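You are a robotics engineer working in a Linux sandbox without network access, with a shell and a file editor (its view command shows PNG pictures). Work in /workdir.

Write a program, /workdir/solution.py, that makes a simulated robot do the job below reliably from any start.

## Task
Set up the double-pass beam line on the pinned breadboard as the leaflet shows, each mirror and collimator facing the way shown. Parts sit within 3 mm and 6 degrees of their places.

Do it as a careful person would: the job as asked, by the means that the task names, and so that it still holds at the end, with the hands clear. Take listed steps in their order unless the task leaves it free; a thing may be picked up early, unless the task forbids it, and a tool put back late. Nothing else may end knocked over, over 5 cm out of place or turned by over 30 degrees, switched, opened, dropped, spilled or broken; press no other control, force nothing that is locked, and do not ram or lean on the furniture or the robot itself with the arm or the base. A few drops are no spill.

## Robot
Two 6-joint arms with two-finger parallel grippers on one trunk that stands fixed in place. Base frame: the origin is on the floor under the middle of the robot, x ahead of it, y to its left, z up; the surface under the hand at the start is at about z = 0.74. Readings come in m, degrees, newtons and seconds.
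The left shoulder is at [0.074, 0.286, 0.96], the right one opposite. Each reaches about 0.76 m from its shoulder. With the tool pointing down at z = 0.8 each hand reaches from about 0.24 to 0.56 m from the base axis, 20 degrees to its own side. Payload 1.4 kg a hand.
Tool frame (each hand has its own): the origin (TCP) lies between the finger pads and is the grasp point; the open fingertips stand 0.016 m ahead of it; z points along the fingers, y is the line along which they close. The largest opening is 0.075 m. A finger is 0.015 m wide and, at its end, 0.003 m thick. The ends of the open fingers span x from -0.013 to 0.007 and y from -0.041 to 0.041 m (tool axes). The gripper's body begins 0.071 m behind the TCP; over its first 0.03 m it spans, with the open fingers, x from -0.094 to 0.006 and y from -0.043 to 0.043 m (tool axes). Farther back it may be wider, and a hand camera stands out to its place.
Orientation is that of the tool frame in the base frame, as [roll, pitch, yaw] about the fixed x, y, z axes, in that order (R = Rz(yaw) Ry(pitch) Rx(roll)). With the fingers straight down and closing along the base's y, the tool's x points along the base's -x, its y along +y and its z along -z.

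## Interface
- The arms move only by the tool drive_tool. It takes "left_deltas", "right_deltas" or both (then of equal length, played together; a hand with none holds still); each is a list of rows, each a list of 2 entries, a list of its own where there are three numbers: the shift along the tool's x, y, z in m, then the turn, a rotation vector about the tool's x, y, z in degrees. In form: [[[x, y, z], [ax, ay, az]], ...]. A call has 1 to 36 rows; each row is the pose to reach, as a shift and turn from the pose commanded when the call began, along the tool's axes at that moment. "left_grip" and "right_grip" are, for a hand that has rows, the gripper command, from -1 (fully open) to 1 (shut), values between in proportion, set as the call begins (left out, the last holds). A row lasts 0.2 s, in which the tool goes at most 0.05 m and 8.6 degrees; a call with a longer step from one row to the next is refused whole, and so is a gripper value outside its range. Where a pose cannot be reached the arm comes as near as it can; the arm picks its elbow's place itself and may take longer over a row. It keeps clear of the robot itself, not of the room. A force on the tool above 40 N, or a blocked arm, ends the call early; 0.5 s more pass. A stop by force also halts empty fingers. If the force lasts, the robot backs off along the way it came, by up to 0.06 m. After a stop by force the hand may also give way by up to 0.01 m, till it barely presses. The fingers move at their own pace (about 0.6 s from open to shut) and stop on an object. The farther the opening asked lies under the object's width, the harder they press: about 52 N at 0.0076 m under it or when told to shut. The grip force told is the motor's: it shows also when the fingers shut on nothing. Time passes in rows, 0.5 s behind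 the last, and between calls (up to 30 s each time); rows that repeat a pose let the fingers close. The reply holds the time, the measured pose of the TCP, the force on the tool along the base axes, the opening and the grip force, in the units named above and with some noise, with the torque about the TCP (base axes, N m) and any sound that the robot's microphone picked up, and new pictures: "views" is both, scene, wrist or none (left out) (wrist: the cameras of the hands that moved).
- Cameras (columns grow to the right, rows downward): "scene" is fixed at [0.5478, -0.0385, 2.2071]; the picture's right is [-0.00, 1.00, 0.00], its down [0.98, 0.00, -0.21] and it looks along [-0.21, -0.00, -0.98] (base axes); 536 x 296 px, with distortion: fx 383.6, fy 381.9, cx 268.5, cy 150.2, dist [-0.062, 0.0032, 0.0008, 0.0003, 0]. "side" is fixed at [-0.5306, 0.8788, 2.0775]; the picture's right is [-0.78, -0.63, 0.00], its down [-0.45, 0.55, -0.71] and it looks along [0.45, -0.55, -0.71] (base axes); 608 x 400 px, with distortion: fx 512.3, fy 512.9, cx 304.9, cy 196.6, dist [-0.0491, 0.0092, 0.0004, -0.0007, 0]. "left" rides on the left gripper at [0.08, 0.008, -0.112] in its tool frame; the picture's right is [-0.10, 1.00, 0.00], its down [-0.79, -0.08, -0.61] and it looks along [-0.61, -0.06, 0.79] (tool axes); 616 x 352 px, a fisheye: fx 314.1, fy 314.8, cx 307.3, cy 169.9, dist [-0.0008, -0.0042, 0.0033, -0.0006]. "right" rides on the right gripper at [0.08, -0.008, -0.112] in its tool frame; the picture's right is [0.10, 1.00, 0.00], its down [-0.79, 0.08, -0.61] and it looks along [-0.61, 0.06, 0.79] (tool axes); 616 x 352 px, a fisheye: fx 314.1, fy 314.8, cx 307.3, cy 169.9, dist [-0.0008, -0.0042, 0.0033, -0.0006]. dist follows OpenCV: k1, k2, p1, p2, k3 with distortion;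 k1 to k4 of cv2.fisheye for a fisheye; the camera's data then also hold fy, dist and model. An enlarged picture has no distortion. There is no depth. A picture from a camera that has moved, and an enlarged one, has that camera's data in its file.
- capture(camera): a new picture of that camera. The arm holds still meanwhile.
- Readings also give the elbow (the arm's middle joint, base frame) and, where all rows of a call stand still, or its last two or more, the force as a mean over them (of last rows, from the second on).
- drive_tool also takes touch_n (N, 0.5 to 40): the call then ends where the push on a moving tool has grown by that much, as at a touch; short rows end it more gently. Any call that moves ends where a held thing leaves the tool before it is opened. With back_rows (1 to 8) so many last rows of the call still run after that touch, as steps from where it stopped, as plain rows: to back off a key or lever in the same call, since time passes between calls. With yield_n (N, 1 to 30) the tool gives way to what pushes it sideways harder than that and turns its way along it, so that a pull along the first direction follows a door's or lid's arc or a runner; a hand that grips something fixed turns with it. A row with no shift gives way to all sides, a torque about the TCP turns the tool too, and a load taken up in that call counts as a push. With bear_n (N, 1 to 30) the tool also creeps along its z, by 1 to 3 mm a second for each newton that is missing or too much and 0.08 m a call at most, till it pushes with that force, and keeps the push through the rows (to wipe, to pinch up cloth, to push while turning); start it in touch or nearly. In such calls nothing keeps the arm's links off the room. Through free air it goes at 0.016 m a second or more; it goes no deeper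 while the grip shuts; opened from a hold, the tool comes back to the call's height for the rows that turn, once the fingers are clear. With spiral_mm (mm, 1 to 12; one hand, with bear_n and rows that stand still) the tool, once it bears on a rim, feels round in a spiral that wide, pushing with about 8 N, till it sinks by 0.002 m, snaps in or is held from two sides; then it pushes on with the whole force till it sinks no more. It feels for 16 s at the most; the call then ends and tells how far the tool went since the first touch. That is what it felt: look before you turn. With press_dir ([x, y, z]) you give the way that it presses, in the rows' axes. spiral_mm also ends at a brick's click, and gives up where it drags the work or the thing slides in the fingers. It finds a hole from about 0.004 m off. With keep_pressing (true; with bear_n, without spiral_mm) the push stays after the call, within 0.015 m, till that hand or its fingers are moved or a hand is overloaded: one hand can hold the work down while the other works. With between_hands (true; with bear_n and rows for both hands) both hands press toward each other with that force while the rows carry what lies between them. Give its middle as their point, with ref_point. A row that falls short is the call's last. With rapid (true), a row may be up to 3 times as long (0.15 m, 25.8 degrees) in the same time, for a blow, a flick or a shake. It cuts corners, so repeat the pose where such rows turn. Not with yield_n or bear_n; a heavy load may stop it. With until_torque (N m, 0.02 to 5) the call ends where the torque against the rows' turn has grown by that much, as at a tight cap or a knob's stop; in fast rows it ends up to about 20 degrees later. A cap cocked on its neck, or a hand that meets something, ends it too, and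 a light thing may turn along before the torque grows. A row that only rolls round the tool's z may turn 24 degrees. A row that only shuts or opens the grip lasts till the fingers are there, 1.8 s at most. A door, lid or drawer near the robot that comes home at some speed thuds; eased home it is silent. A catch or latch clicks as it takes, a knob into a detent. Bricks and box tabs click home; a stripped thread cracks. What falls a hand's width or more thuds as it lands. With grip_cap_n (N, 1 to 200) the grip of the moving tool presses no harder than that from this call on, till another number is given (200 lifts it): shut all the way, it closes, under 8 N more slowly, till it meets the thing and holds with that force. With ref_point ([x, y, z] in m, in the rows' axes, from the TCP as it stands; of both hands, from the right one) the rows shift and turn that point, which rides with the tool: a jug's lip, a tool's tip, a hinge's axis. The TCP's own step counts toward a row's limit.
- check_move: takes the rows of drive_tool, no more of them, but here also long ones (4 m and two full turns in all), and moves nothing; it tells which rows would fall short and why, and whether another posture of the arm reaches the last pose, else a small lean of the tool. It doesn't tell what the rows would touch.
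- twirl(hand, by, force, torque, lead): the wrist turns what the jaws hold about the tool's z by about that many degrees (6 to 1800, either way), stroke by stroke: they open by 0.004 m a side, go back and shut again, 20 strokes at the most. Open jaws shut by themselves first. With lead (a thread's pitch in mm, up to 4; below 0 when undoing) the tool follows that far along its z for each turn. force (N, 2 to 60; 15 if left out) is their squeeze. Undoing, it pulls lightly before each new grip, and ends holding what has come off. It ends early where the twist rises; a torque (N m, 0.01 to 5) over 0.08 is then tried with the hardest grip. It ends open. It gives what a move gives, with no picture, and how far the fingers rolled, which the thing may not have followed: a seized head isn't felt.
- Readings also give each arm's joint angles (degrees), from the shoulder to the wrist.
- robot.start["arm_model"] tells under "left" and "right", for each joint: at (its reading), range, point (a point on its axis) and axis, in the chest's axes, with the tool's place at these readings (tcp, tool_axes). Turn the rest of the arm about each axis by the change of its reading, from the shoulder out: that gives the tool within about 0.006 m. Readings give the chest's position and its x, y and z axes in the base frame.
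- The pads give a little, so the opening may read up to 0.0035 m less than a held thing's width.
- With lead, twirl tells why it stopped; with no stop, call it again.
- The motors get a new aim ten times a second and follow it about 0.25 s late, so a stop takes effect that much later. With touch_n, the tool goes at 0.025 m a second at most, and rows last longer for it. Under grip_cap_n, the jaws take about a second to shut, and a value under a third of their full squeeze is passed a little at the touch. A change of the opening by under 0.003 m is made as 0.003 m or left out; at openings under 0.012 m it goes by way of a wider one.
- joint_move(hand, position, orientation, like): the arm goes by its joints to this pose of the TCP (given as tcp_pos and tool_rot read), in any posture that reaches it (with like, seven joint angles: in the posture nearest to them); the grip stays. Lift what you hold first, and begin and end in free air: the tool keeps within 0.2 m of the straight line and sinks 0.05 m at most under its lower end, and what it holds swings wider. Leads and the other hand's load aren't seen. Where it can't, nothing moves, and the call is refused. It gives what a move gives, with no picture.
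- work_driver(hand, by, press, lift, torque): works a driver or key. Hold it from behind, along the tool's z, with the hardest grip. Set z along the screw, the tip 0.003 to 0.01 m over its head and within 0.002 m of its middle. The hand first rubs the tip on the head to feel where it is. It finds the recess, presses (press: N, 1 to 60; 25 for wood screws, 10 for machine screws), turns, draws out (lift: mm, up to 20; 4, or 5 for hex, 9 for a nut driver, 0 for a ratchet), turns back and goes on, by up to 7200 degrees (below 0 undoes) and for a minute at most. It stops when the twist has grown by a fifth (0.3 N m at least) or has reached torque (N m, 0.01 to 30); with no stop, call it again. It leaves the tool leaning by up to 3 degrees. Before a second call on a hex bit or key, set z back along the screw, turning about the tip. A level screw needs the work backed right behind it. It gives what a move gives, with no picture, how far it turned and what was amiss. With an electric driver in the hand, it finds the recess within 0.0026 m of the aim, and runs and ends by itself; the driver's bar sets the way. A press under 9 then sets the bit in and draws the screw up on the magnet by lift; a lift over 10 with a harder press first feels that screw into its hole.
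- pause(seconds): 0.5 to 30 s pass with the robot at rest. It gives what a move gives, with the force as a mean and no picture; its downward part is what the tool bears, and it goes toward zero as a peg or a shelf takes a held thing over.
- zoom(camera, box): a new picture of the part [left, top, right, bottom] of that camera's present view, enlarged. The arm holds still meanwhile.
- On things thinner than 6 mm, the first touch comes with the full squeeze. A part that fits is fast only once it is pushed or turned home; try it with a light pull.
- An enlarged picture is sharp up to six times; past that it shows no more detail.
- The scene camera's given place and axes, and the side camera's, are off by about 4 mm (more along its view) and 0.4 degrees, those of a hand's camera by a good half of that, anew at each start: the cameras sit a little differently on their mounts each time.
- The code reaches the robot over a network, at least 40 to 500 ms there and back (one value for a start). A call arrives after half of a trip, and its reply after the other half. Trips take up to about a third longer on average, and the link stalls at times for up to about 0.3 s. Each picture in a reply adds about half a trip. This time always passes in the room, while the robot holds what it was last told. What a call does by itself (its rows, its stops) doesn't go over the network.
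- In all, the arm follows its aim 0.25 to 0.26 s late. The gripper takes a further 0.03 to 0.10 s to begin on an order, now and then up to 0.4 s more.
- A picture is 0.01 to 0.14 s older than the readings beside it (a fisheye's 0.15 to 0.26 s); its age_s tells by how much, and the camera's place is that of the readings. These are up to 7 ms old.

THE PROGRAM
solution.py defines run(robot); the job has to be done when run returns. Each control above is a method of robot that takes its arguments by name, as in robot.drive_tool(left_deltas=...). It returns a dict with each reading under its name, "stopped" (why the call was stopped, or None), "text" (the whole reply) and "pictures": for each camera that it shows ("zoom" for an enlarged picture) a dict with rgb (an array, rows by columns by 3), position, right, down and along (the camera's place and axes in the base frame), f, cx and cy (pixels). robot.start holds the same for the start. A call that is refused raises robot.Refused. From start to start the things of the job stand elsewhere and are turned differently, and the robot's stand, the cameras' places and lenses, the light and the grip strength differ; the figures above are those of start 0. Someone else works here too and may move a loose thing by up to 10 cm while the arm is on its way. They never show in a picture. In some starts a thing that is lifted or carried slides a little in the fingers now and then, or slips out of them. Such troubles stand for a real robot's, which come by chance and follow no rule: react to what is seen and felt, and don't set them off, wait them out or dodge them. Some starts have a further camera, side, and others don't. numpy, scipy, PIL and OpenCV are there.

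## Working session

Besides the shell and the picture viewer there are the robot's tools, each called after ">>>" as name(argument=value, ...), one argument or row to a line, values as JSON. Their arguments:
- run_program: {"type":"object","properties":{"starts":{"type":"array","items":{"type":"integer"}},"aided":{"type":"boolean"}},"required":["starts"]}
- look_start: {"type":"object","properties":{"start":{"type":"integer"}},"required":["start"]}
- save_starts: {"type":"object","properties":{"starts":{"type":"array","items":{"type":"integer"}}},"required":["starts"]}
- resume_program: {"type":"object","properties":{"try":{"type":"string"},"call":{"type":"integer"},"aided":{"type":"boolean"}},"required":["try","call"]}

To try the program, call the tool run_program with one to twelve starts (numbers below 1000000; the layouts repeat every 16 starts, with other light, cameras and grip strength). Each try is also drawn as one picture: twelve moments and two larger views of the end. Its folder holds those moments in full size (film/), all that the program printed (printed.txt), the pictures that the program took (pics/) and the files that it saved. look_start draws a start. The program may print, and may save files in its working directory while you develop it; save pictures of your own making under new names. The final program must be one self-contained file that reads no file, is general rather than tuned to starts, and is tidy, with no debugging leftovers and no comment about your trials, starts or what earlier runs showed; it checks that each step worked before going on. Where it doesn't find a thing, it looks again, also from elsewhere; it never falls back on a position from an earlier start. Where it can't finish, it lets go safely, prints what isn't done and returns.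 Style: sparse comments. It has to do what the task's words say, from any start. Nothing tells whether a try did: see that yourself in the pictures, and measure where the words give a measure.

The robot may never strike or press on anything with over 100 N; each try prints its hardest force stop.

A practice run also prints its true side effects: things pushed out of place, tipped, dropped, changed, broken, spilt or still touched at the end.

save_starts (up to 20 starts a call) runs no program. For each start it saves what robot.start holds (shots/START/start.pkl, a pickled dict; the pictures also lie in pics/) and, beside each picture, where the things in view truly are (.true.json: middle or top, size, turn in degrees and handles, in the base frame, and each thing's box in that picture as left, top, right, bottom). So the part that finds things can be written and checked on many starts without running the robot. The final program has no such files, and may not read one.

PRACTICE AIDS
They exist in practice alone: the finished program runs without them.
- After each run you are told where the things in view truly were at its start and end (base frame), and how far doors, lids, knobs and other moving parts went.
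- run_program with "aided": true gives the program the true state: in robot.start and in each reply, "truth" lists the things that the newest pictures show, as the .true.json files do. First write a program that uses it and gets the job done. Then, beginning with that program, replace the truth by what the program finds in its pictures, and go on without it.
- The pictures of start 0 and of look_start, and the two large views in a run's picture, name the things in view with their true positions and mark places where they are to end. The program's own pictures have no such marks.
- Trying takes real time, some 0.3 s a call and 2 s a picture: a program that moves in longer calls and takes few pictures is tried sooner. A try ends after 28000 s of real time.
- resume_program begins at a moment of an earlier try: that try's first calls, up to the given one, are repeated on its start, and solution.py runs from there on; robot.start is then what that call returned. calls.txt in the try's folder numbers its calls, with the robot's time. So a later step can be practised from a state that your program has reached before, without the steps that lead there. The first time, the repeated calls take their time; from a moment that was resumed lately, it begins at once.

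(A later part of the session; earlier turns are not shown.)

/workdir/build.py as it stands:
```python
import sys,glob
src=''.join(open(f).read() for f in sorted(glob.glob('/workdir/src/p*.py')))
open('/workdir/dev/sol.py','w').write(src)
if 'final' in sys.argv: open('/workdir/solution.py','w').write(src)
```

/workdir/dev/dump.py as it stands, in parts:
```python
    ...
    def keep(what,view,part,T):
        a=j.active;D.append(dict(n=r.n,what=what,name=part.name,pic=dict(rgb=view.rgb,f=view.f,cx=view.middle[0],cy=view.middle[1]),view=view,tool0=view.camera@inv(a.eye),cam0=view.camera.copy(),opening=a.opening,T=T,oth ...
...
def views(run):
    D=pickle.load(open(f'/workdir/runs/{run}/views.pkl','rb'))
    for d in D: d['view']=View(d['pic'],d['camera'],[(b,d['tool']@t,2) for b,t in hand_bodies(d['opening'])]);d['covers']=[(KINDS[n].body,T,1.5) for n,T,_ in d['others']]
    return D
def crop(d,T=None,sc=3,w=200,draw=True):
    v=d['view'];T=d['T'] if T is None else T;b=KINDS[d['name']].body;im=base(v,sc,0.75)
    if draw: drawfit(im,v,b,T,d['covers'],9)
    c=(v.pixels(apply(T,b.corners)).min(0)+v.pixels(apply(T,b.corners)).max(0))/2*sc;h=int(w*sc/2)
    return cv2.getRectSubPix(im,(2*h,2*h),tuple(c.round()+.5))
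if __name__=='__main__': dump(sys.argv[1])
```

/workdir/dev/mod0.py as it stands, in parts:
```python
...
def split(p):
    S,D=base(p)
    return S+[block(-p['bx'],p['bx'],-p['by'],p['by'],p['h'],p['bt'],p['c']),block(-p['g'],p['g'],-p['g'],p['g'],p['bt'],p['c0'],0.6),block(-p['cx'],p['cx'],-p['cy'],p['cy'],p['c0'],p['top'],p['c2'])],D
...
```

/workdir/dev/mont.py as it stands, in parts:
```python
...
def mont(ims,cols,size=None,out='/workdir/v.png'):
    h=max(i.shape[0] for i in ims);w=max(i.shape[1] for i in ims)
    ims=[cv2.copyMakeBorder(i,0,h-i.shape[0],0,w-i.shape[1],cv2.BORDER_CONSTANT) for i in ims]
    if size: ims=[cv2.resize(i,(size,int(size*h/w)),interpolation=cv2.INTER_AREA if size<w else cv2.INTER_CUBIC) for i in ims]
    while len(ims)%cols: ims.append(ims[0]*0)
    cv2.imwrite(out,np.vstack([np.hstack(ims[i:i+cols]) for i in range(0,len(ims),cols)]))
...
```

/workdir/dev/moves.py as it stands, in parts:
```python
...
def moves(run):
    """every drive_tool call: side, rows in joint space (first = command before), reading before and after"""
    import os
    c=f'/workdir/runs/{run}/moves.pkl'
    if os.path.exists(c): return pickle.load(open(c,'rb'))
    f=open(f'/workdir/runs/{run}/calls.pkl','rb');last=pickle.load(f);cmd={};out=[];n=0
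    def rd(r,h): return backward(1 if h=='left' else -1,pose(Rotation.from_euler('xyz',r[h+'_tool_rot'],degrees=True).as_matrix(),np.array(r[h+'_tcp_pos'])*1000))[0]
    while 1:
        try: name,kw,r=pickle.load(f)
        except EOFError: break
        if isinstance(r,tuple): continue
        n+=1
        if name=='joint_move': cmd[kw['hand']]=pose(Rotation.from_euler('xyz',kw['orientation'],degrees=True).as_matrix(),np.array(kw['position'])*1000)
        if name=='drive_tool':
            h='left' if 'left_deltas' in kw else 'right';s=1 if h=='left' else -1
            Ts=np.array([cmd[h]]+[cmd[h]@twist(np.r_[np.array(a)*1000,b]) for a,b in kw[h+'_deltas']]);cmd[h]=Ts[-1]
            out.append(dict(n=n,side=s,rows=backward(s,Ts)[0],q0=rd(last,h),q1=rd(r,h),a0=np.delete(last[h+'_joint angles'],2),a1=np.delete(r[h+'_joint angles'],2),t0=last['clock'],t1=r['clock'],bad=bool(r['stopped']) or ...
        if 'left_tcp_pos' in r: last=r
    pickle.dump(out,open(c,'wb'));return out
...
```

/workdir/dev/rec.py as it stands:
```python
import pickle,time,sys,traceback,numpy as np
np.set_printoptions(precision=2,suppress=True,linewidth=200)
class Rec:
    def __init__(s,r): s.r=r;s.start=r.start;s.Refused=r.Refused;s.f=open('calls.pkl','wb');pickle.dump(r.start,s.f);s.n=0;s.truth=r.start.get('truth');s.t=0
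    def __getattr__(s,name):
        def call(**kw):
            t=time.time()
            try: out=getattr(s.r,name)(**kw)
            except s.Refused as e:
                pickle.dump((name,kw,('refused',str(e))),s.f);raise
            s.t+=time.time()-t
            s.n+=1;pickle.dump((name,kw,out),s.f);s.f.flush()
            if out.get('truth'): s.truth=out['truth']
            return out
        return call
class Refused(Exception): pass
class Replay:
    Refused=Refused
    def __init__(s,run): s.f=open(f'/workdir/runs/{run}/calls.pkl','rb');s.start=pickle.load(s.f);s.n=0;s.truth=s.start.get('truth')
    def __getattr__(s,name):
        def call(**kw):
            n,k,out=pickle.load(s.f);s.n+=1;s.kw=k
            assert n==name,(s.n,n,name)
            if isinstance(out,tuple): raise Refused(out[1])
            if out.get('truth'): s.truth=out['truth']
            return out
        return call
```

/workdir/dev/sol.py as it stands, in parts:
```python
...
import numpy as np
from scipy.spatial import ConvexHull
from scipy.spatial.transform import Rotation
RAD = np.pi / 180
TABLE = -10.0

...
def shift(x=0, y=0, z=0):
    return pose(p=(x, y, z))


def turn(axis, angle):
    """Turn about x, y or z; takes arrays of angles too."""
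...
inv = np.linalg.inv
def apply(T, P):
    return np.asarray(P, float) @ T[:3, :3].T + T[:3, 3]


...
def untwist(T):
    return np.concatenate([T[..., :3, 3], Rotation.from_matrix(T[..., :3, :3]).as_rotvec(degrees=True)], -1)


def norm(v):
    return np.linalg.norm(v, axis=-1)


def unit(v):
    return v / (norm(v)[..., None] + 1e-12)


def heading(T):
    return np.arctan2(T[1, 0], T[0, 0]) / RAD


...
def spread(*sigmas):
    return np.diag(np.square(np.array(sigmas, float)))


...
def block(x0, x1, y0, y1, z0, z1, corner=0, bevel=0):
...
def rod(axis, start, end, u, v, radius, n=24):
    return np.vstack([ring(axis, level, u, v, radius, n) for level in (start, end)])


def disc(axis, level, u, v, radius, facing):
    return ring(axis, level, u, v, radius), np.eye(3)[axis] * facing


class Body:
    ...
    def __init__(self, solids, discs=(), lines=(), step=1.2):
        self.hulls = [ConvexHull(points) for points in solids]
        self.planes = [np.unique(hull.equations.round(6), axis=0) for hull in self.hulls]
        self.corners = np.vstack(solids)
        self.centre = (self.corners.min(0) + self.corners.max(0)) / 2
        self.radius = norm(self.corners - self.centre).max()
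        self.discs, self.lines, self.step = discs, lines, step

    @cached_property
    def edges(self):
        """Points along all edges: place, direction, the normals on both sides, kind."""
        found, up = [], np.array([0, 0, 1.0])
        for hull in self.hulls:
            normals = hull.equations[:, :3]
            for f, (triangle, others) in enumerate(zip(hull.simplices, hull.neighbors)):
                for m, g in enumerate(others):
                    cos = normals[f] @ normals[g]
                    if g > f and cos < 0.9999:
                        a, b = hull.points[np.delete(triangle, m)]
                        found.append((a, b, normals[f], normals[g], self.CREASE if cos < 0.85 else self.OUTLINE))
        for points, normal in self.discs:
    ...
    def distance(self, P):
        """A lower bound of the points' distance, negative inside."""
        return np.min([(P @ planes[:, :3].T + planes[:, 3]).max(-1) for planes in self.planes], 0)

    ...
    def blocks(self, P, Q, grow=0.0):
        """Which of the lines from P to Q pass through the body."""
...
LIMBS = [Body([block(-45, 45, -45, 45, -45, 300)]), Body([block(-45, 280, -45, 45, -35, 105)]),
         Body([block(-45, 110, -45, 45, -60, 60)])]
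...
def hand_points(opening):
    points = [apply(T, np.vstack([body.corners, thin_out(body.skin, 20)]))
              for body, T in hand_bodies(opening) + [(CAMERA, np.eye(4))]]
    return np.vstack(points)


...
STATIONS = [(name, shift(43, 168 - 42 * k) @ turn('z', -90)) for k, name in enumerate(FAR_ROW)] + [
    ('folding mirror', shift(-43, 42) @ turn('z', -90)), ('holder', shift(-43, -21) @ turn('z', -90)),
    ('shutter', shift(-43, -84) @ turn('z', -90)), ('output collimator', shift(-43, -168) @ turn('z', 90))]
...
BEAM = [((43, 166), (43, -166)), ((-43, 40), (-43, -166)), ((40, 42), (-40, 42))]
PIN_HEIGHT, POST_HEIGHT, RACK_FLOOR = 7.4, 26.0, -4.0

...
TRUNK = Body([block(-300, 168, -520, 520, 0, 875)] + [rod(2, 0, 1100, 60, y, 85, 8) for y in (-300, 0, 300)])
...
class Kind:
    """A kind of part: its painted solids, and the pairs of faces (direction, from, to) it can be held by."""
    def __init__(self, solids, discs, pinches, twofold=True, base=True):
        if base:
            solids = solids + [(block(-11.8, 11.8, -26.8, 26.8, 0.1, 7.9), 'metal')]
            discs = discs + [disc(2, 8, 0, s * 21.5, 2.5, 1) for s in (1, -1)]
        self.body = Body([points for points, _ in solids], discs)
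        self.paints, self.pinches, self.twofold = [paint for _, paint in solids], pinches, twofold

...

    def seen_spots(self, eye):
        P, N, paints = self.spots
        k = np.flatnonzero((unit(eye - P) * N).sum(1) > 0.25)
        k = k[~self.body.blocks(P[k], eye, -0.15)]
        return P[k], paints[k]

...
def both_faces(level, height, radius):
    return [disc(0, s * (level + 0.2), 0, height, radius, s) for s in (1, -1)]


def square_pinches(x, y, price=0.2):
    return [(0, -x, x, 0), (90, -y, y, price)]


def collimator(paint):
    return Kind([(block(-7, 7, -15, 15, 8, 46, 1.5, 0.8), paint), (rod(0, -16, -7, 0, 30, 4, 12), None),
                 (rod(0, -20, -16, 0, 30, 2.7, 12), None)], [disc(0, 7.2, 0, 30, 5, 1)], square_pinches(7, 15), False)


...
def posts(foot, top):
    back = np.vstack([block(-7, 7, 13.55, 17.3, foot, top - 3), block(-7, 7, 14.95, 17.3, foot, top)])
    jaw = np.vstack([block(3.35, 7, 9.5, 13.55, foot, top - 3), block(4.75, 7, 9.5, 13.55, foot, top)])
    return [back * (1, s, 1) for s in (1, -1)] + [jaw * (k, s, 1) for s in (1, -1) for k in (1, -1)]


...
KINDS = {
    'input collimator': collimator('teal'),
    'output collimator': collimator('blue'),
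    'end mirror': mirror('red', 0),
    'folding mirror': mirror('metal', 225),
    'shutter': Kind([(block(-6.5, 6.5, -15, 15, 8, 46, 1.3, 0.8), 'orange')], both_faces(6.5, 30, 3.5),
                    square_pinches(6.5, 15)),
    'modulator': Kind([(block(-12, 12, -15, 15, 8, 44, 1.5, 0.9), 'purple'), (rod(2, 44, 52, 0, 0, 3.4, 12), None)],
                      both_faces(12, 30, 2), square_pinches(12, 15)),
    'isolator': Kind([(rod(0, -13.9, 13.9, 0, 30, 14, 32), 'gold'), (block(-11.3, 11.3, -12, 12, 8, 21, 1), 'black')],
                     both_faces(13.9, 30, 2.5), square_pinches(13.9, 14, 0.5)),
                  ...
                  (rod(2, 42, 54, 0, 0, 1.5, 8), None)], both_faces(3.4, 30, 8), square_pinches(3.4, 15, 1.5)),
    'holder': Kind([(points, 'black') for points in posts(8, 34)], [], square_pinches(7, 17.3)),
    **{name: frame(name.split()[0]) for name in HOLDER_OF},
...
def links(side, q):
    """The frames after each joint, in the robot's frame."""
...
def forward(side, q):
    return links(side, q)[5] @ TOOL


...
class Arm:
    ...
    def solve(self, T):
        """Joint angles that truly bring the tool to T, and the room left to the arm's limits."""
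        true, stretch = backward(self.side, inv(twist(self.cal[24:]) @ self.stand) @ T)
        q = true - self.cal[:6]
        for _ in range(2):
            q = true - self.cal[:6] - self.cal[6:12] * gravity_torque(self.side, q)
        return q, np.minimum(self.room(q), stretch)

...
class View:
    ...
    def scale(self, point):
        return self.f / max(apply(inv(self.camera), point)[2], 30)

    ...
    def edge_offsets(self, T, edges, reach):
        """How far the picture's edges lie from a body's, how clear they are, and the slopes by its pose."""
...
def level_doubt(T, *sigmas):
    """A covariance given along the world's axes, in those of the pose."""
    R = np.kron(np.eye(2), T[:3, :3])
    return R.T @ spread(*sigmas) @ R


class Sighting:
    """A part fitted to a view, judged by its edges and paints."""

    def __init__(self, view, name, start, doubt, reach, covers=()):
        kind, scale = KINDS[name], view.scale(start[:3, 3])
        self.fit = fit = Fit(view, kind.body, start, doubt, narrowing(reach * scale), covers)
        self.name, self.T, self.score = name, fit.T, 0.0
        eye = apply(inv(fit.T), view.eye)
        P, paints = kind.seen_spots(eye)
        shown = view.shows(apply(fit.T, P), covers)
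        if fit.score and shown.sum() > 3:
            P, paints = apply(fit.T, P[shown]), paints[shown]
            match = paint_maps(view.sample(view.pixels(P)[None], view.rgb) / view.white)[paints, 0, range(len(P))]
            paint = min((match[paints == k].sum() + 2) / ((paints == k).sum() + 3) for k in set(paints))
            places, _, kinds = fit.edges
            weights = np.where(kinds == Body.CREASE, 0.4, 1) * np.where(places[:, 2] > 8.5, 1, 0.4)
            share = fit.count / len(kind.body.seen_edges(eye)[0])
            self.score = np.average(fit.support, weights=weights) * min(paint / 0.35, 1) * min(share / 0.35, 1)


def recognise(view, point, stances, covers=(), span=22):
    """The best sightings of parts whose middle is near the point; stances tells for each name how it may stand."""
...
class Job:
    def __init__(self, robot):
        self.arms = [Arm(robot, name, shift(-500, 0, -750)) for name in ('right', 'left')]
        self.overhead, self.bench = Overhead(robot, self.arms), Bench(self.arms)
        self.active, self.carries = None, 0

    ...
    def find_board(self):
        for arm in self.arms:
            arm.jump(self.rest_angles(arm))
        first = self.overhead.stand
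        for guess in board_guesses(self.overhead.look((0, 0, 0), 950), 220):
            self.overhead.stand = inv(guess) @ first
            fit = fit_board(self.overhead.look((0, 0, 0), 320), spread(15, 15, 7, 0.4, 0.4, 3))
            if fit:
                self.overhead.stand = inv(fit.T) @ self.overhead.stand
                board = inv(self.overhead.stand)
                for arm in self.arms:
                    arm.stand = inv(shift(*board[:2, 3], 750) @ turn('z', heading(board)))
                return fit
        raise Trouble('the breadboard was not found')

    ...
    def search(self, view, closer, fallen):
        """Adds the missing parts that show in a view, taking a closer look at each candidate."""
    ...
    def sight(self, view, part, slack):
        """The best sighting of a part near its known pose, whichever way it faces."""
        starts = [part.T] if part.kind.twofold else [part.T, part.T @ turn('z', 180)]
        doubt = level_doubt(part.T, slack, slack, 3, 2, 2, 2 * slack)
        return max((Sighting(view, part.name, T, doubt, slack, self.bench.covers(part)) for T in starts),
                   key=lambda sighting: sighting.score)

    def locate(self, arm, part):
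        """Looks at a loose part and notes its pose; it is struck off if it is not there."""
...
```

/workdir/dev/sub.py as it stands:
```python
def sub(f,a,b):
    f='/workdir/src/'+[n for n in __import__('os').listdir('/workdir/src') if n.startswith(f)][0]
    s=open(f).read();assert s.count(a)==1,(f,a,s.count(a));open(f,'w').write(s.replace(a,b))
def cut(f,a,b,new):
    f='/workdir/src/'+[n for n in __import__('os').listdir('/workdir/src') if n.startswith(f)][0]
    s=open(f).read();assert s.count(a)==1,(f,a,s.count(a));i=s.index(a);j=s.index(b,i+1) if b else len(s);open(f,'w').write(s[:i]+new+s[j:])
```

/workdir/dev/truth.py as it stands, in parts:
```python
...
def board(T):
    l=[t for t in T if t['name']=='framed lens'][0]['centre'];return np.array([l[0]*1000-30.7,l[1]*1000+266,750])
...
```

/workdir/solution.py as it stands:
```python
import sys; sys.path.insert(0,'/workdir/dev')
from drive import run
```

```bash
cd /workdir/dev; export OMP_NUM_THREADS=1 OPENBLAS_NUM_THREADS=1; cat > refine.py <<'E'
from dump import *
from collections import defaultdict
def keys(name,P,L,R):
    """for each edge sample: list of (key, displacement per mm)"""
    b=KINDS[name].body;out=[]
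    H=np.array([np.abs((P@p[:,:3].T+p[:,3]).max(1)) for p in b.planes]);
    for p,l,r,hs in zip(P,L,R,H.T):
        if np.allclose(l,r):
            pts,n=min(b.discs,key=lambda d:norm(d[0]-p).min());c=pts.mean(0);own='base' if abs(c[2]-8)<.2 and name not in HOLDER_OF else name
            out.append([((own,'disc r',round(float(norm(pts[0]-c)),1)),unit(p-c))]+([((own,'hole y',21.5),np.array([0,np.sign(c[1]),0]))] if own=='base' else [((own,'disc z',round(c[2],1)),np.array([0,0,1.]))]));continue
        cand=[k for k in np.flatnonzero(hs<.01) if (b.planes[k][:,:3]@l).max()>.9999 and (b.planes[k][:,:3]@r).max()>.9999];k=cand[0]
        own='base' if k==len(b.planes)-1 and name not in HOLDER_OF else name;pts=b.hulls[k].points
        D=np.linalg.pinv(np.array([l,r]),rcond=.3).T;o=[]
        U=np.eye(3) if name!='folding mirror' or own=='base' else turn('z',225)[:3,:3].T
        for n,d in zip((l,r),D):
            m=U@n;ax=np.abs(m).argmax();pl=b.planes[k];lv=float((U@p)[ax])
            nax=[a for a in range(3) if (np.abs(pl[:,:3]@U[a])<.01).sum()>=8 and len(pl)<=(np.abs(pl[:,:3]@U[a])<.01).sum()+2 and len(np.unique(np.round(np.abs(pl[np.abs(pl[:,:3]@U[a])<.01,3]+pl[np.abs(pl[:,:3]@U[a])<.01,:3]@pts.mean(0)),2)))==1]
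            if nax and abs(m[nax[0]])<.01:
                o.append(((own,'rod r',round(float(n@(p-pts.mean(0))),1)),d));o.append(((own,'rod z',round(float(pts[:,2].mean()),1)),d*m[2]))
            elif abs(m[ax])>.999: o.append(((own,'xyz'[ax]+('' if ax<2 and (ax or KINDS[name].twofold or own=='base') else '+-'[int(m[ax]<0)]),round(abs(lv) if ax==1 or (ax==0 and(KINDS[name].twofold or own=='base')) else lv,2)),d*(np.sign(m[ax]*lv) if ax==1 or (ax==0 and(KINDS[name].twofold or own=='base')) else np.sign(m[ax]))))
            else: o.append(((own,'bevel'+''.join(c for c,v in zip('xyz',m) if abs(v)>.1),round(float(np.ptp(pts[:,2])))),d))
        out.append(o)
    return out
def refine(D,show=.0):
    idx={};blocks=[];Z=defaultdict(list)
    for d in D:
        v,name=d['view'],d['name'];b=KINDS[name].body;T=d['T']
        s=Sighting(v,name,T,spread(3,3,3,2,2,2),1.5,d['covers'] if d['what']!='held' else ());T=s.T
        if s.score<.55: continue
        if d['what']=='seated':
            g=min([S_@turn('z',a) for n,S_ in STATIONS if n==name for a in(0,180)],key=lambda g:norm(untwist(inv(g)@T)));P0=spread(.4,.4,.3,.2,.2,.6)
        elif d['what']=='loose':
            z=RACK_FLOOR if name in HOLDER_OF else TABLE;g=shift(*T[:2,3],z)@turn('z',heading(T));P0=spread(30,30,1,.3,.3,9)
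        else: g=T;P0=spread(9,9,9,9,9,9)
        if norm(untwist(inv(g)@T))>8: continue
        if d['what']!='held': Z[name].append(untwist(inv(g)@T))
        P,Dr,L,R,K=b.edges;E=s.fit.edges;o,w,J=v.edge_offsets(T,E,2.5)
        ii=[int(np.flatnonzero((P==p).all(1)&(Dr==dd).all(1))[0]) for p,dd in zip(E[0],E[1])]
        rows=[[(idx.setdefault(k,len(idx)),j[:3]@dv) for k,dv in ks] for ks,j in zip(keys(name,P[ii],L[ii],R[ii]),J)]
        blocks.append((rows,o,w*np.where(E[2]==1,.4,1)*(1 if d['what']!='held' else .3),J,inv(P0),untwist(inv(g)@T)))
    n=len(idx);th=np.zeros(n);xs=[np.zeros(6) for _ in blocks];As=[]
    for rows,*_ in blocks:
        A=np.zeros((len(rows),n))
        for i,r in enumerate(rows):
            for k,val in r: A[i,k]+=val
        As.append(A)
    for it in range(8):
        H=np.eye(n)/.5**2;g=np.zeros(n);keep=[]
        for A,(rows,o,w,J,Pi,st),x in zip(As,blocks,xs):
            W=.25*w/(1+((o-J@x-A@th)/(1.2 if it<4 else .7))**2)**2;C=inv(J.T@(J*W[:,None])+Pi);B=J.T@(A*W[:,None]);r=J.T@(W*o)-Pi@st
            H+=A.T@(A*W[:,None])-B.T@C@B;g+=A.T@(W*o)-B.T@C@r;keep.append((C,B,r))
        th=np.linalg.solve(H,g);xs=[C@(r-B@th) for C,B,r in keep]
    sd=np.sqrt(inv(H).diagonal());out=defaultdict(list)
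    for k,i in sorted(idx.items()):
        if sd[i]<.3 and abs(th[i])>=show: out[k[0]].append(f'{k[1]} {k[2]}: {th[i]:+.2f}'+('?' if sd[i]>.12 else ''))
    for k,v in out.items(): print(k,'|',', '.join(v))
    for k,v in Z.items(): print(f'  {k} n{len(v)} z {np.mean(v,0)[2]:.1f}~{np.std(v,0)[2]:.1f} tilt {np.sqrt(np.mean(np.square(v),0))[3:5]}',end=';')
if __name__=='__main__': refine([d for r in sys.argv[1:] for d in views(r)])
E
time python3 refine.py 019_start12 019_start3 015_start12
```

```text
base | disc r 2.5: -0.17, hole y 21.5: -0.19, x 11.8: -0.09, y 26.8: -0.28, z+ 7.9: -0.05, z- 0.1: +0.45
end mirror | bevelxy 38: -0.17, bevelxyz 38: -0.66, bevelxz 38: -0.19, bevelyz 38: -0.58?, rod r 3.8: +0.01, rod r 10.3: +0.06, rod z 19.0: -0.18?, rod z 30.0: -0.25?, rod z 41.0: -0.68?, x+ -4.0: -1.06?, x+ 5.0: -0.07, x+ 15.8: -0.29?, x- -5.45: +0.34?, x- -4.0: +0.09, x- 5.0: -0.15?, y 14.0: -0.23, z+ 46.0: -0.33, z- 8.0: +0.11?
holder | bevelxz 26: +0.17, bevelyz 26: +0.40, x 3.35: -0.02, x 7.0: -0.14, y 9.5: -0.19, y 13.55: -0.30, y 17.3: -0.33, z+ 34.0: -0.32, z- 8.0: +0.13
input collimator | bevelxy 38: -0.21, bevelxyz 38: -0.89?, bevelxz 38: -0.44, bevelyz 38: -0.32, rod r 2.6: -0.05?, rod r 3.9: -0.21, rod z 30.0: -0.17?, x+ -16.0: -0.23?, x+ -7.0: +0.06?, x+ 7.0: -0.17, x- -20.0: +0.32?, x- -16.0: +0.10?, x- -7.0: +0.22, y 15.0: -0.23, z+ 46.0: -0.45, z- 8.0: +1.22
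iris | bevelxy 9: -0.03?, disc r 8.0: +0.32?, rod r 1.4: -0.05, rod r 14.9: -0.40, rod z 30.0: -0.36?, x 3.4: +0.32, y 6.0: -0.16?, z+ 54.0: -0.48?, z- 8.0: +0.55?
isolator | bevelxy 13: -0.07?, rod r 13.9: -0.17, rod z 30.0: -0.45, x 11.3: -0.58, x 13.9: -0.19, y 12.0: -0.45?, z+ 21.0: -0.77?, z- 8.0: +0.53?
modulator | bevelxy 36: -0.10, bevelxyz 36: -0.52?, bevelxz 36: +0.02, bevelyz 36: -0.25, rod r 3.3: -0.02, x 12.0: -0.19, y 15.0: -0.06, z+ 44.0: -0.18, z+ 52.0: -0.55?, z- 8.0: -0.04?, z- 44.0: -0.42?
output collimator | bevelxy 38: +0.04?, bevelxz 38: +0.03?, bevelyz 38: -0.38?, rod r 2.6: -0.14?, rod r 3.9: +0.10?, x+ -7.0: +0.12?, x+ 7.0: -0.22, x- -20.0: +0.18?, x- -16.0: -0.22?, x- -7.0: +0.22, z+ 46.0: -0.29?
splitter | bevelxy 5: -0.38, bevelxy 12: -0.19, bevelxy 20: +0.17, x 10.0: -0.22, x 11.5: -0.13, x 12.0: -0.36, y 10.0: -0.14, y 15.0: -0.50, z+ 20.0: +0.33, z+ 44.6: -0.29, z- 8.0: +0.80, z- 20.0: +0.29, z- 40.0: -0.18
  isolator n11 z -2.6~0.8 tilt [2.85 1.05];  holder n32 z -2.5~1.5 tilt [0.46 0.32];  modulator n11 z -2.0~1.3 tilt [0.15 0.07];  end mirror n14 z -3.0~1.2 tilt [0.17 0.14];  input collimator n13 z -3.0~0.6 tilt [0.84 0.31];  splitter n14 z -2.8~1.3 tilt [0.77 0.65];  iris n13 z -2.4~2.5 tilt [1.06 0.71];  output collimator n2 z -2.9~0.2 tilt [0.07 0.35];
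real	0m28.081s
user	0m25.865s
sys	0m2.083s
```

```bash
cd /workdir/dev; export OMP_NUM_THREADS=1 OPENBLAS_NUM_THREADS=1; cat > t20.py <<'E'
from refine import *
D=[d for r in('019_start12','019_start3','015_start12') for d in views(r)]
refine([d for d in D if d['what']=='seated' and d['name'] in('holder','modulator','iris')]);print()
refine([d for d in D if d['what']=='loose' and d['name'] in('holder','modulator','iris')]);print()
ims=[]
for name in('isolator','iris','splitter','end mirror','input collimator','output collimator'):
    X=[d for d in D if d['name']==name and d['what']=='loose']
    X.sort(key=lambda d:-d['view'].scale(d['T'][:3,3]))
    ims+=[crop(X[0],sc=2,w=250)]
mont(ims,3)
E
python3 t20.py
```

```text
base | disc r 2.5: -0.18, hole y 21.5: +0.21?, x 11.8: +0.06, y 26.8: +0.20, z+ 7.9: -0.07?, z- 0.1: -0.32?
holder | bevelxz 26: +0.11, bevelyz 26: +0.32, x 3.35: +0.06, x 7.0: -0.09, y 9.5: -0.11, y 13.55: -0.22?, y 17.3: -0.14, z+ 34.0: -0.19?, z- 8.0: -0.05?
iris | rod r 1.4: +0.06?, rod r 14.9: -0.14?, rod z 30.0: +0.05?, x 3.4: +0.30
modulator | bevelxy 36: +0.10?, bevelxyz 36: -0.33?, bevelxz 36: +0.12?, bevelyz 36: -0.10?, rod r 3.3: -0.07, x 12.0: -0.02, y 15.0: +0.17?, z+ 44.0: -0.15?, z+ 52.0: -0.50?
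  holder n8 z -0.5~0.6 tilt [0.52 0.27];  modulator n3 z 0.1~0.2 tilt [0.26 0.1 ];  iris n3 z 1.2~0.2 tilt [0.5 0.3];
base | disc r 2.5: -0.13, hole y 21.5: -0.14, x 11.8: -0.24, y 26.8: -0.42, z+ 7.9: +0.07?, z- 0.1: +0.18?
holder | bevelxz 26: +0.07, bevelyz 26: +0.30, x 3.35: -0.04, x 7.0: -0.16, y 9.5: -0.21, y 13.55: -0.33, y 17.3: -0.37, z+ 34.0: -0.63?, z- 8.0: -0.07?
iris | bevelxy 9: -0.09?, disc r 8.0: +0.12?, rod r 1.4: -0.10, rod r 14.9: -0.58, rod z 30.0: -0.00?, x 3.4: +0.32, y 6.0: -0.28?
modulator | bevelxy 36: -0.39, bevelxyz 36: -0.73?, bevelxz 36: -0.20?, bevelyz 36: -0.44, rod r 3.3: -0.10, x 12.0: -0.19, y 15.0: -0.50, z+ 44.0: -0.42?, z+ 52.0: -0.89?, z- 8.0: +0.77?, z- 44.0: +0.30?
  holder n24 z -3.2~0.9 tilt [0.44 0.33];  modulator n8 z -2.7~0.3 tilt [0.08 0.06];  iris n10 z -3.5~1.8 tilt [1.17 0.8 ];
```

View /workdir/v.png

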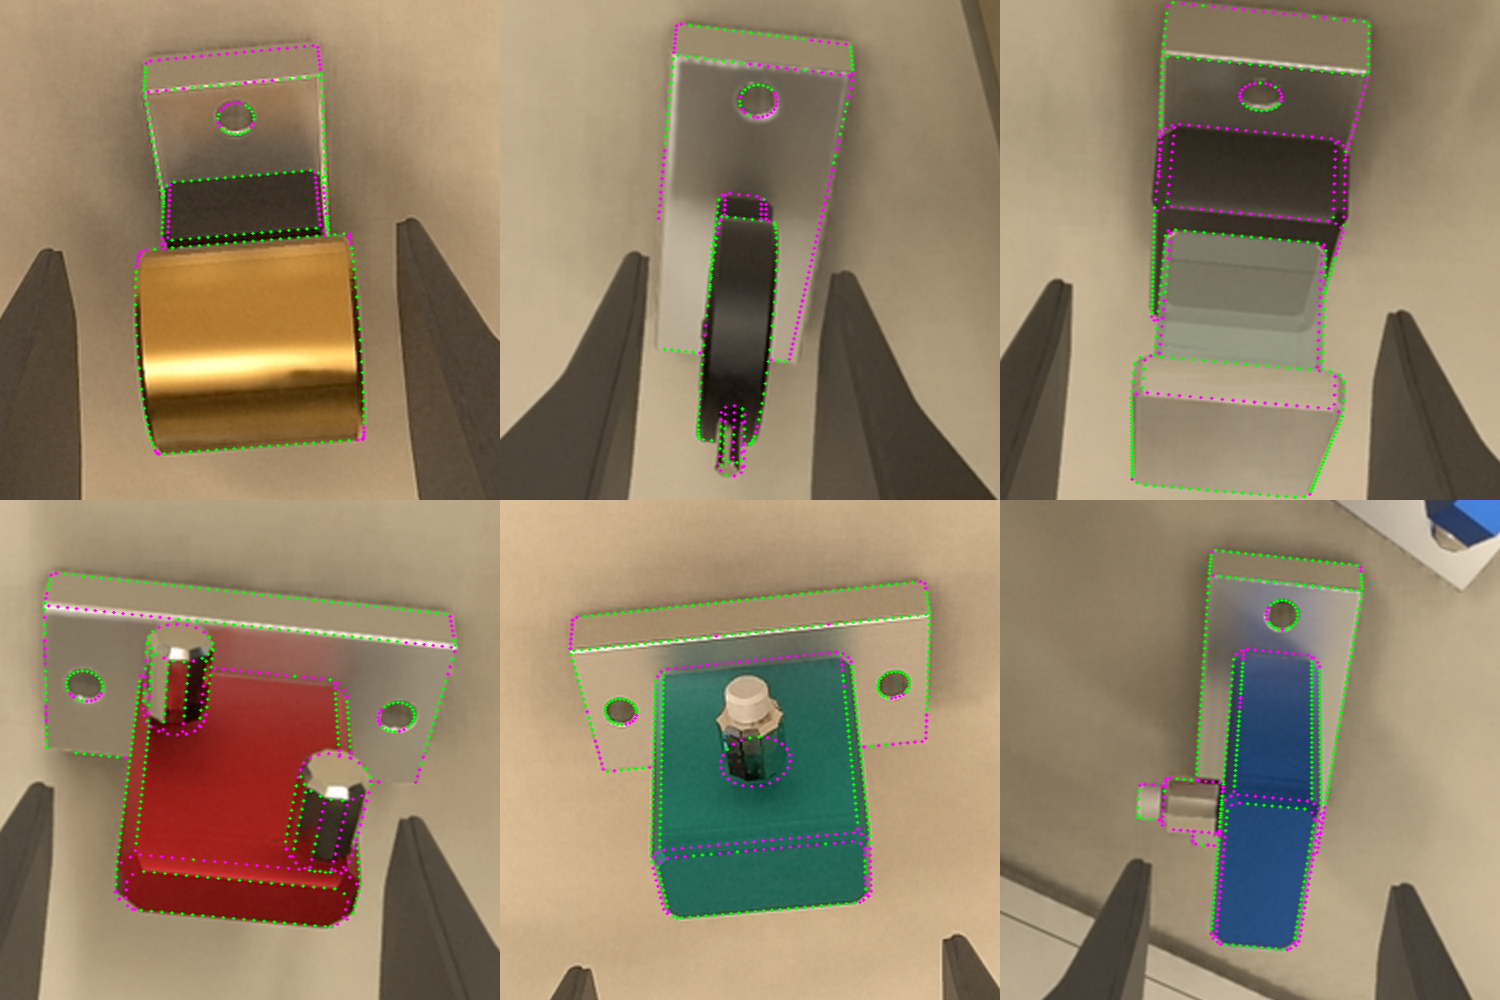

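```bash
cd /workdir/dev; export OMP_NUM_THREADS=1 OPENBLAS_NUM_THREADS=1; python3 - <<'E'
from sub import *
sub('p1','TABLE = -10.0','TABLE = -12.0')
sub('p2','7.4, 26.0, -4.0','7.4, 26.0, -6.0')
sub('p6','shift(-500, 0, -750)','shift(-500, 0, -752)')
sub('p6','shift(*board[:2, 3], 750)','shift(*board[:2, 3], 752)')
E
grep -n "750" *.py | grep -v "^an\|^e[0-9]\|^sol\|^t[0-9]" | cut -c1-160; sed -i 's/750/752/' truth.py; python3 ../build.py; python3 refine.py 019_start12 019_start3 015_start12
```

```text
truth.py:10:    l=[t for t in T if t['name']=='framed lens'][0]['centre'];return np.array([l[0]*1000-30.7,l[1]*1000+266,750])
base | disc r 2.5: -0.15, hole y 21.5: +0.01, x 11.8: +0.01, y 26.8: -0.03, z+ 7.9: -0.04, z- 0.1: +0.37
end mirror | bevelxy 38: -0.09, bevelxyz 38: -0.35, bevelxz 38: +0.09, bevelyz 38: -0.38?, rod r 3.8: +0.00, rod r 10.3: +0.16, rod z 19.0: -0.12?, rod z 30.0: -0.08?, rod z 41.0: -0.39?, x+ -4.0: -1.05?, x+ 5.0: -0.07, x+ 15.8: -0.17?, x- -5.45: +0.33?, x- -4.0: +0.09, x- 5.0: -0.17?, y 14.0: -0.09, z+ 46.0: +0.03, z- 8.0: +0.06?
holder | bevelxz 26: +0.23, bevelyz 26: +0.38, x 3.35: +0.01, x 7.0: -0.08, y 9.5: -0.11, y 13.55: -0.20, y 17.3: -0.18, z+ 34.0: -0.08, z- 8.0: +0.12
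input collimator | bevelxy 38: -0.07, bevelxyz 38: -0.56?, bevelxz 38: -0.14, bevelyz 38: -0.01, disc r 5.0: -0.26?, rod r 2.6: -0.02?, rod r 3.9: -0.15?, rod z 30.0: -0.06?, x+ -16.0: -0.26?, x+ -7.0: +0.02?, x+ 7.0: -0.10, x- -20.0: +0.14?, x- -16.0: +0.07?, x- -7.0: +0.16, y 15.0: -0.09, z+ 46.0: -0.11, z- 8.0: +1.23
iris | bevelxy 9: +0.00?, disc r 8.0: +0.42?, rod r 1.4: -0.04, rod r 14.9: -0.24, rod z 30.0: -0.26?, x 3.4: +0.35, y 6.0: -0.11?, z+ 54.0: -0.26?, z- 8.0: +0.49?
isolator | bevelxy 13: +0.02?, rod r 13.9: -0.08, rod z 30.0: -0.26, x 11.3: -0.49, x 13.9: -0.08, y 12.0: -0.41?, z+ 21.0: -0.71?, z- 8.0: +0.41?
modulator | bevelxy 36: +0.01, bevelxyz 36: -0.40?, bevelxz 36: +0.20, bevelyz 36: -0.01, rod r 3.3: -0.00, x 12.0: -0.09, y 15.0: +0.04, z+ 44.0: +0.01, z+ 52.0: -0.50?, z- 8.0: -0.09?, z- 44.0: -0.18?
output collimator | bevelxy 38: +0.11?, bevelxz 38: +0.21?, bevelyz 38: -0.14?, rod r 2.6: -0.01?, rod r 3.9: +0.30?, x+ -7.0: +0.08?, x+ 7.0: -0.14, x- -20.0: +0.03?, x- -16.0: -0.33?, x- -7.0: +0.16, y 15.0: +0.12?, z+ 46.0: -0.08?
splitter | bevelxy 5: -0.24, bevelxy 12: -0.04, bevelxy 20: +0.28, x 10.0: -0.12, x 11.5: -0.03, x 12.0: -0.24, y 10.0: -0.07, y 15.0: -0.38, z+ 20.0: +0.43, z+ 44.6: +0.09, z- 8.0: +0.78, z- 20.0: +0.41, z- 40.0: +0.12
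  isolator n11 z -1.2~0.6 tilt [2.85 1.05];  holder n32 z -1.0~0.9 tilt [0.46 0.32];  modulator n11 z -0.5~0.4 tilt [0.15 0.07];  end mirror n14 z -1.1~1.0 tilt [0.17 0.14];  input collimator n13 z -1.0~0.6 tilt [0.84 0.31];  splitter n14 z -1.1~1.0 tilt [0.77 0.65];  iris n13 z -0.9~1.9 tilt [1.06 0.71];  output collimator n2 z -0.9~0.2 tilt [0.07 0.35];
```

```bash
cd /workdir/dev; export OMP_NUM_THREADS=1 OPENBLAS_NUM_THREADS=1; python3 - <<'E'
from sub import *
sub('p2',"block(-11.8, 11.8, -26.8, 26.8, 0.1, 7.9), 'metal'","block(-11.8, 11.8, -26.8, 26.8, 0.4, 7.9), 'metal'")
sub('p2',"disc(2, 8, 0, s * 21.5, 2.5, 1)","disc(2, 8, 0, s * 21.5, 2.35, 1)")
cut('p2','    back = np.vstack([block(-7, 7, 13.55','    return [back *','''    back = np.vstack([block(-6.9, 6.9, 13.35, 17.15, foot, top - 3), block(-6.9, 6.9, 14.6, 17.15, foot, top)])
    jaw = np.vstack([block(3.35, 6.9, 9.4, 13.35, foot, top - 3), block(4.5, 6.9, 9.4, 13.35, foot, top)])
''')
sub('p2',"square_pinches(7, 17.3)","square_pinches(6.9, 17.15)")
cut('p2',"    'isolator': Kind(","    'holder': Kind(","""    'isolator': Kind([(rod(0, -13.8, 13.8, 0, 29.8, 13.95, 32), 'gold'),
                      (block(-10.8, 10.8, -11.6, 11.6, 8.4, 20.3, 1), 'black')],
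                     both_faces(13.8, 29.8, 2.5), square_pinches(13.8, 14, 0.5)),
    'splitter': Kind([(block(-11.8, 11.8, -14.7, 14.7, 40.1, 44.7, 1.2), 'metal'),
                      (block(-9.9, 9.9, -9.9, 9.9, 20.4, 40.1, 0.3), None),
                      (block(-11.5, 11.5, -14.7, 14.7, 8.8, 20.4, 1.3), 'black')], [], square_pinches(11.8, 14.7)),
    'iris': Kind([(rod(0, -3.7, 3.7, 0, 29.8, 14.8, 32), 'black'), (block(-3.7, 3.7, -5.9, 5.9, 8.4, 17, 0.8), 'black'),
                  (rod(2, 42, 53.8, 0, 0, 1.5, 8), None)], both_faces(3.7, 29.8, 8.4), square_pinches(3.7, 14.8, 1.5)),
""")
sub('p2',"(block(-7, 7, -15, 15, 8, 46, 1.5, 0.8), paint), (rod(0, -16, -7, 0, 30, 4, 12), None),\n                 (rod(0, -20, -16, 0, 30, 2.7, 12), None)], [disc(0, 7.2, 0, 30, 5, 1)], square_pinches(7, 15), False)",
"(block(-6.9, 6.9, -15, 15, 9, 45.9, 1.5, 0.9), paint), (rod(0, -16.2, -6.9, 0, 30, 4, 12), None),\n                 (rod(0, -19.9, -16.2, 0, 30, 2.7, 12), None)], [disc(0, 7.1, 0, 30, 4.8, 1)],\n                square_pinches(6.9, 15), False)")
sub('p2',"(block(-12, 12, -15, 15, 8, 44, 1.5, 0.9), 'purple'), (rod(2, 44, 52, 0, 0, 3.4, 12), None)","(block(-11.9, 11.9, -15, 15, 8, 44, 1.4, 0.8), 'purple'), (rod(2, 44, 51.5, 0, 0, 3.4, 12), None)")
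sub('p2',"both_faces(12, 30, 2), square_pinches(12, 15))","both_faces(11.9, 30, 2), square_pinches(11.9, 15))")
sub('p2','''    def seen_spots(self, eye):''','''    @cached_property
    def reversed_edges(self):
        return KDTree(apply(turn('z', 180), self.body.edges[0]))

    def seen_spots(self, eye):''')
sub('p1','import ConvexHull','import ConvexHull, KDTree')
sub('p4b','''    """A part fitted to a view, judged by its edges and paints."""''','''    """A part fitted to a view, judged by its edges and paints; facing judges the edges that tell front from back."""''')
sub('p4b','self.name, self.T, self.score = name, fit.T, 0.0','self.name, self.T, self.score, self.facing = name, fit.T, 0.0, 0.0')
sub('p4b','''min(share / 0.35, 1)
''','''min(share / 0.35, 1)
            telling = kind.reversed_edges.query(places)[0] > 1
            self.facing = (fit.support[telling].sum() + 3) / (telling.sum() + 10)
''')
sub('p7','key=lambda sighting: sighting.score)\n\n    def locate','key=lambda sighting: sighting.score + sighting.facing)\n\n    def locate')
E
python3 ../build.py; cat > t20.py <<'E'
from refine import *
D=[d for r in('019_start12','019_start3','015_start12') for d in views(r)]
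refine(D,.12);print()
for d in D:
    if d['what']!='held' and not KINDS[d['name']].twofold:
        S_=[Sighting(d['view'],d['name'],T,level_doubt(T,4,4,3,2,2,8),4,d['covers']) for T in(d['T'],d['T']@turn('z',180))]
        S_.sort(key=lambda s:-s.score-s.facing);print(d['n'],d['name'][:5],round(heading(S_[0].T)),*[f'{s.score:.2f}/{s.facing:.2f}' for s in S_],end=' | ')
E
python3 t20.py
```

```text
base | z- 0.4: +0.16
end mirror | bevelxyz 38: -0.34, bevelyz 38: -0.36?, rod r 10.3: +0.15, rod z 19.0: -0.21?, rod z 41.0: -0.48?, x+ -4.0: -1.07?, x+ 15.8: -0.26?, x- -5.45: +0.33?
holder | z- 8.0: +0.21
input collimator | bevelxyz 37: -0.40?, disc r 4.8: -0.33?, rod r 3.9: -0.16?, x+ -16.2: -0.26?, x- -19.9: +0.18?, z- 9.0: +0.28
iris | disc z 29.8: -0.16?, rod z 29.8: -0.32?, x 3.7: +0.16, z+ 53.8: -0.19?, z- 8.4: +0.41?
modulator | bevelxyz 36: -0.46?, bevelxz 36: +0.20, z- 44.0: -0.16?
output collimator | bevelxyz 37: -0.26?, bevelxz 37: +0.34?, rod r 3.9: +0.31?, x- -16.2: -0.19?, y 15.0: -0.23?
splitter | bevelxy 20: +0.21, z+ 20.4: +0.18, z- 8.8: +0.12
  isolator n11 z -0.3~0.6 tilt [2.22 0.37];  holder n32 z -0.2~0.7 tilt [0.16 0.27];  modulator n11 z -0.4~0.4 tilt [0.33 0.14];  end mirror n14 z -1.1~0.9 tilt [0.16 0.46];  input collimator n13 z -0.7~0.6 tilt [0.78 0.32];  splitter n14 z -0.5~0.6 tilt [0.32 0.41];  iris n13 z -0.8~2.0 tilt [1.07 0.36];  output collimator n2 z -0.3~0.3 tilt [0.01 0.2 ];
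290 end m -94 0.66/0.51 0.54/0.34 | 293 end m -94 0.65/0.54 0.50/0.35 | 336 end m 111 0.65/0.61 0.48/0.31 | 339 end m 111 0.68/0.65 0.48/0.25 | 357 end m -90 0.68/0.58 0.51/0.23 | 361 input -19 0.76/0.53 0.78/0.41 | 557 input -19 0.74/0.51 0.75/0.39 | 560 input -19 0.75/0.51 0.75/0.30 | 563 input -19 0.76/0.52 0.77/0.30 | 567 input -19 0.76/0.53 0.78/0.41 | 570 input -19 0.76/0.50 0.78/0.30 | 584 input 22 0.73/0.54 0.65/0.15 | 587 input 22 0.73/0.46 0.71/0.17 | 590 input 23 0.75/0.46 0.75/0.25 | 594 input 22 0.73/0.48 0.66/0.11 | 598 outpu 119 0.72/0.46 0.65/0.07 | 601 outpu 119 0.71/0.44 0.63/0.07 | 482 input -88 0.67/0.49 0.59/0.09 | 485 input -88 0.73/0.48 0.67/0.08 | 259 end m -94 0.66/0.52 0.54/0.34 | 261 end m -94 0.67/0.60 0.47/0.32 | 264 end m -94 0.65/0.58 0.45/0.31 | 267 end m -94 0.66/0.60 0.46/0.32 | 308 end m 113 0.52/0.53 0.31/0.23 | 310 end m 112 0.66/0.61 0.45/0.23 | 313 end m 112 0.67/0.61 0.45/0.24 | 356 input -19 0.77/0.52 0.79/0.42 | 501 end m 180 0.41/0.33 0.37/0.28 | 503 end m 0 0.72/0.66 0.50/0.27 | 506 end m 0 0.72/0.66 0.51/0.27 | 509 end m 0 0.72/0.65 0.50/0.28 | 512 end m 0 0.72/0.65 0.51/0.28 | 516 end m 0 0.00/0.00 0.00/0.00 | 
```

```bash
cd /workdir; grep -c "board None" runs/019_start*/log.txt; grep -A26 "CARRY splitter>3 l" runs/019_start12/log.txt | sed 's/lead.*//' | cut -c1-120 | tail -14; grep -B5 "out of reach" runs/019_start12/log.txt | sed 's/lead.*//' | cut -c1-120 | head -7; cd dev; cat > t19.py <<'E'
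from moves import *
import re
f=open(f'../runs/{sys.argv[1]}/calls.pkl','rb');pickle.load(f);n=0
M={m['n']:m for m in moves(sys.argv[1])}
while 1:
    try: name,kw,r=pickle.load(f)
    except EOFError: break
    if isinstance(r,tuple): print('refused',r);continue
    n+=1
    if 'out of reach' in r['text']:
        m=M[n];t=r['text'][r['text'].index('out of reach'):].split('\n')[0];print(n,t);row=int(re.search(r'row (\d+)',t)[1]);s=m['side']
        q=m['rows'][row];T=forward(s,q);P=apply(T,hand_points(40));d=TRUNK.distance(P);k=d.argmin();L=links(s,q);e=LIMBS[0].distance(apply(inv(L[1]),P))
        print(len(m['rows']),q,T[:3,3],'trunk',d[k].round(),P[k],hand_points(40)[k],'upper',e.min().round(),'from',m['rows'][0],'to',m['rows'][-1])
E
python3 t19.py 019_start12
```

```text
runs/019_start12/log.txt:18
runs/019_start3/log.txt:0
[376 936s]  home_in True 1 nudges [0.14 0.08 0.  ]
[377 938s]  load 0.59 moved [-0.02 -0.03 -0.11  0.1  -0.02  0.17]
[377 938s]  board ('0.95 n66', [0.65, 0.24, -0.21, -0.02, -0.04, 0.04], [0.3, 0.08, 0.48, 0.17, 0.23, 0.12])
[377 938s]  off goal [-2.06 -2.42 14.61 -0.16  0.93 -1.38] corr [-0.57 -0.25  0.19]
[380 948s]  reach mm [-1.87 -0.77 -3.43] give 0.040 
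[381 950s]  load 0.60 moved [ 0.01  0.03 -0.07 -0.02 -0.06 -0.05]
[381 950s]  board None
[381 950s]  off goal [-2.04 -0.51  9.87 -0.13  0.36 -0.17] corr None
[384 962s]  reach mm [ 3.09 -2.65  6.22] give 0.041 
[385 964s]  load 0.64 moved [-0.08  0.34  0.06 -0.35  0.11 -0.9 ]
[385 965s]  board None
[385 965s]  off goal [-3.49 -5.46 19.4  -1.61  1.33  1.16] corr None
[388 976s]  reach mm [-2.59  0.78 -1.48] give 0.041 
[389 978s]  load 0.60 moved [ 0.04 -0.37 -0.02  0.24 -0.05  0.83]
[519 1340s]  sight iris 0.44 [-1.83  2.45 -4.89  0.06  3.76 -0.78] z -15.0
[521 1344s]  reach mm [1.13 5.32 2.53] give 0.039 
[522 1345s]  sight iris 0.61 [-1.82 -2.67 -2.69 -0.42 -0.23  1.22] z -14.5
[523 1347s]  home_in True 1 nudges [0.34 0.12 0.09]
[524 1349s]  reach mm [-0.04  2.81  2.74] give 0.039 
[525 1350s] !! pick: the right arm was stopped: out of reach
525 out of reach, approached as far as the arm can: row 4 (row 4: the arm would meet the robot's body; short by 0.005 m and 1.0 degrees)
10 [ 69.86  54.89  71.16  53.75 101.9  100.36] [217.08 151.66 770.52] trunk -16.0 [109.75 183.53 859.13] [  88.37  -23.   -109.77] upper 172.0 from [ 69.86  52.89  71.16  53.01  99.56 100.36] to [ 69.86  52.96  71.16  53.12 101.65 100.36]
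```

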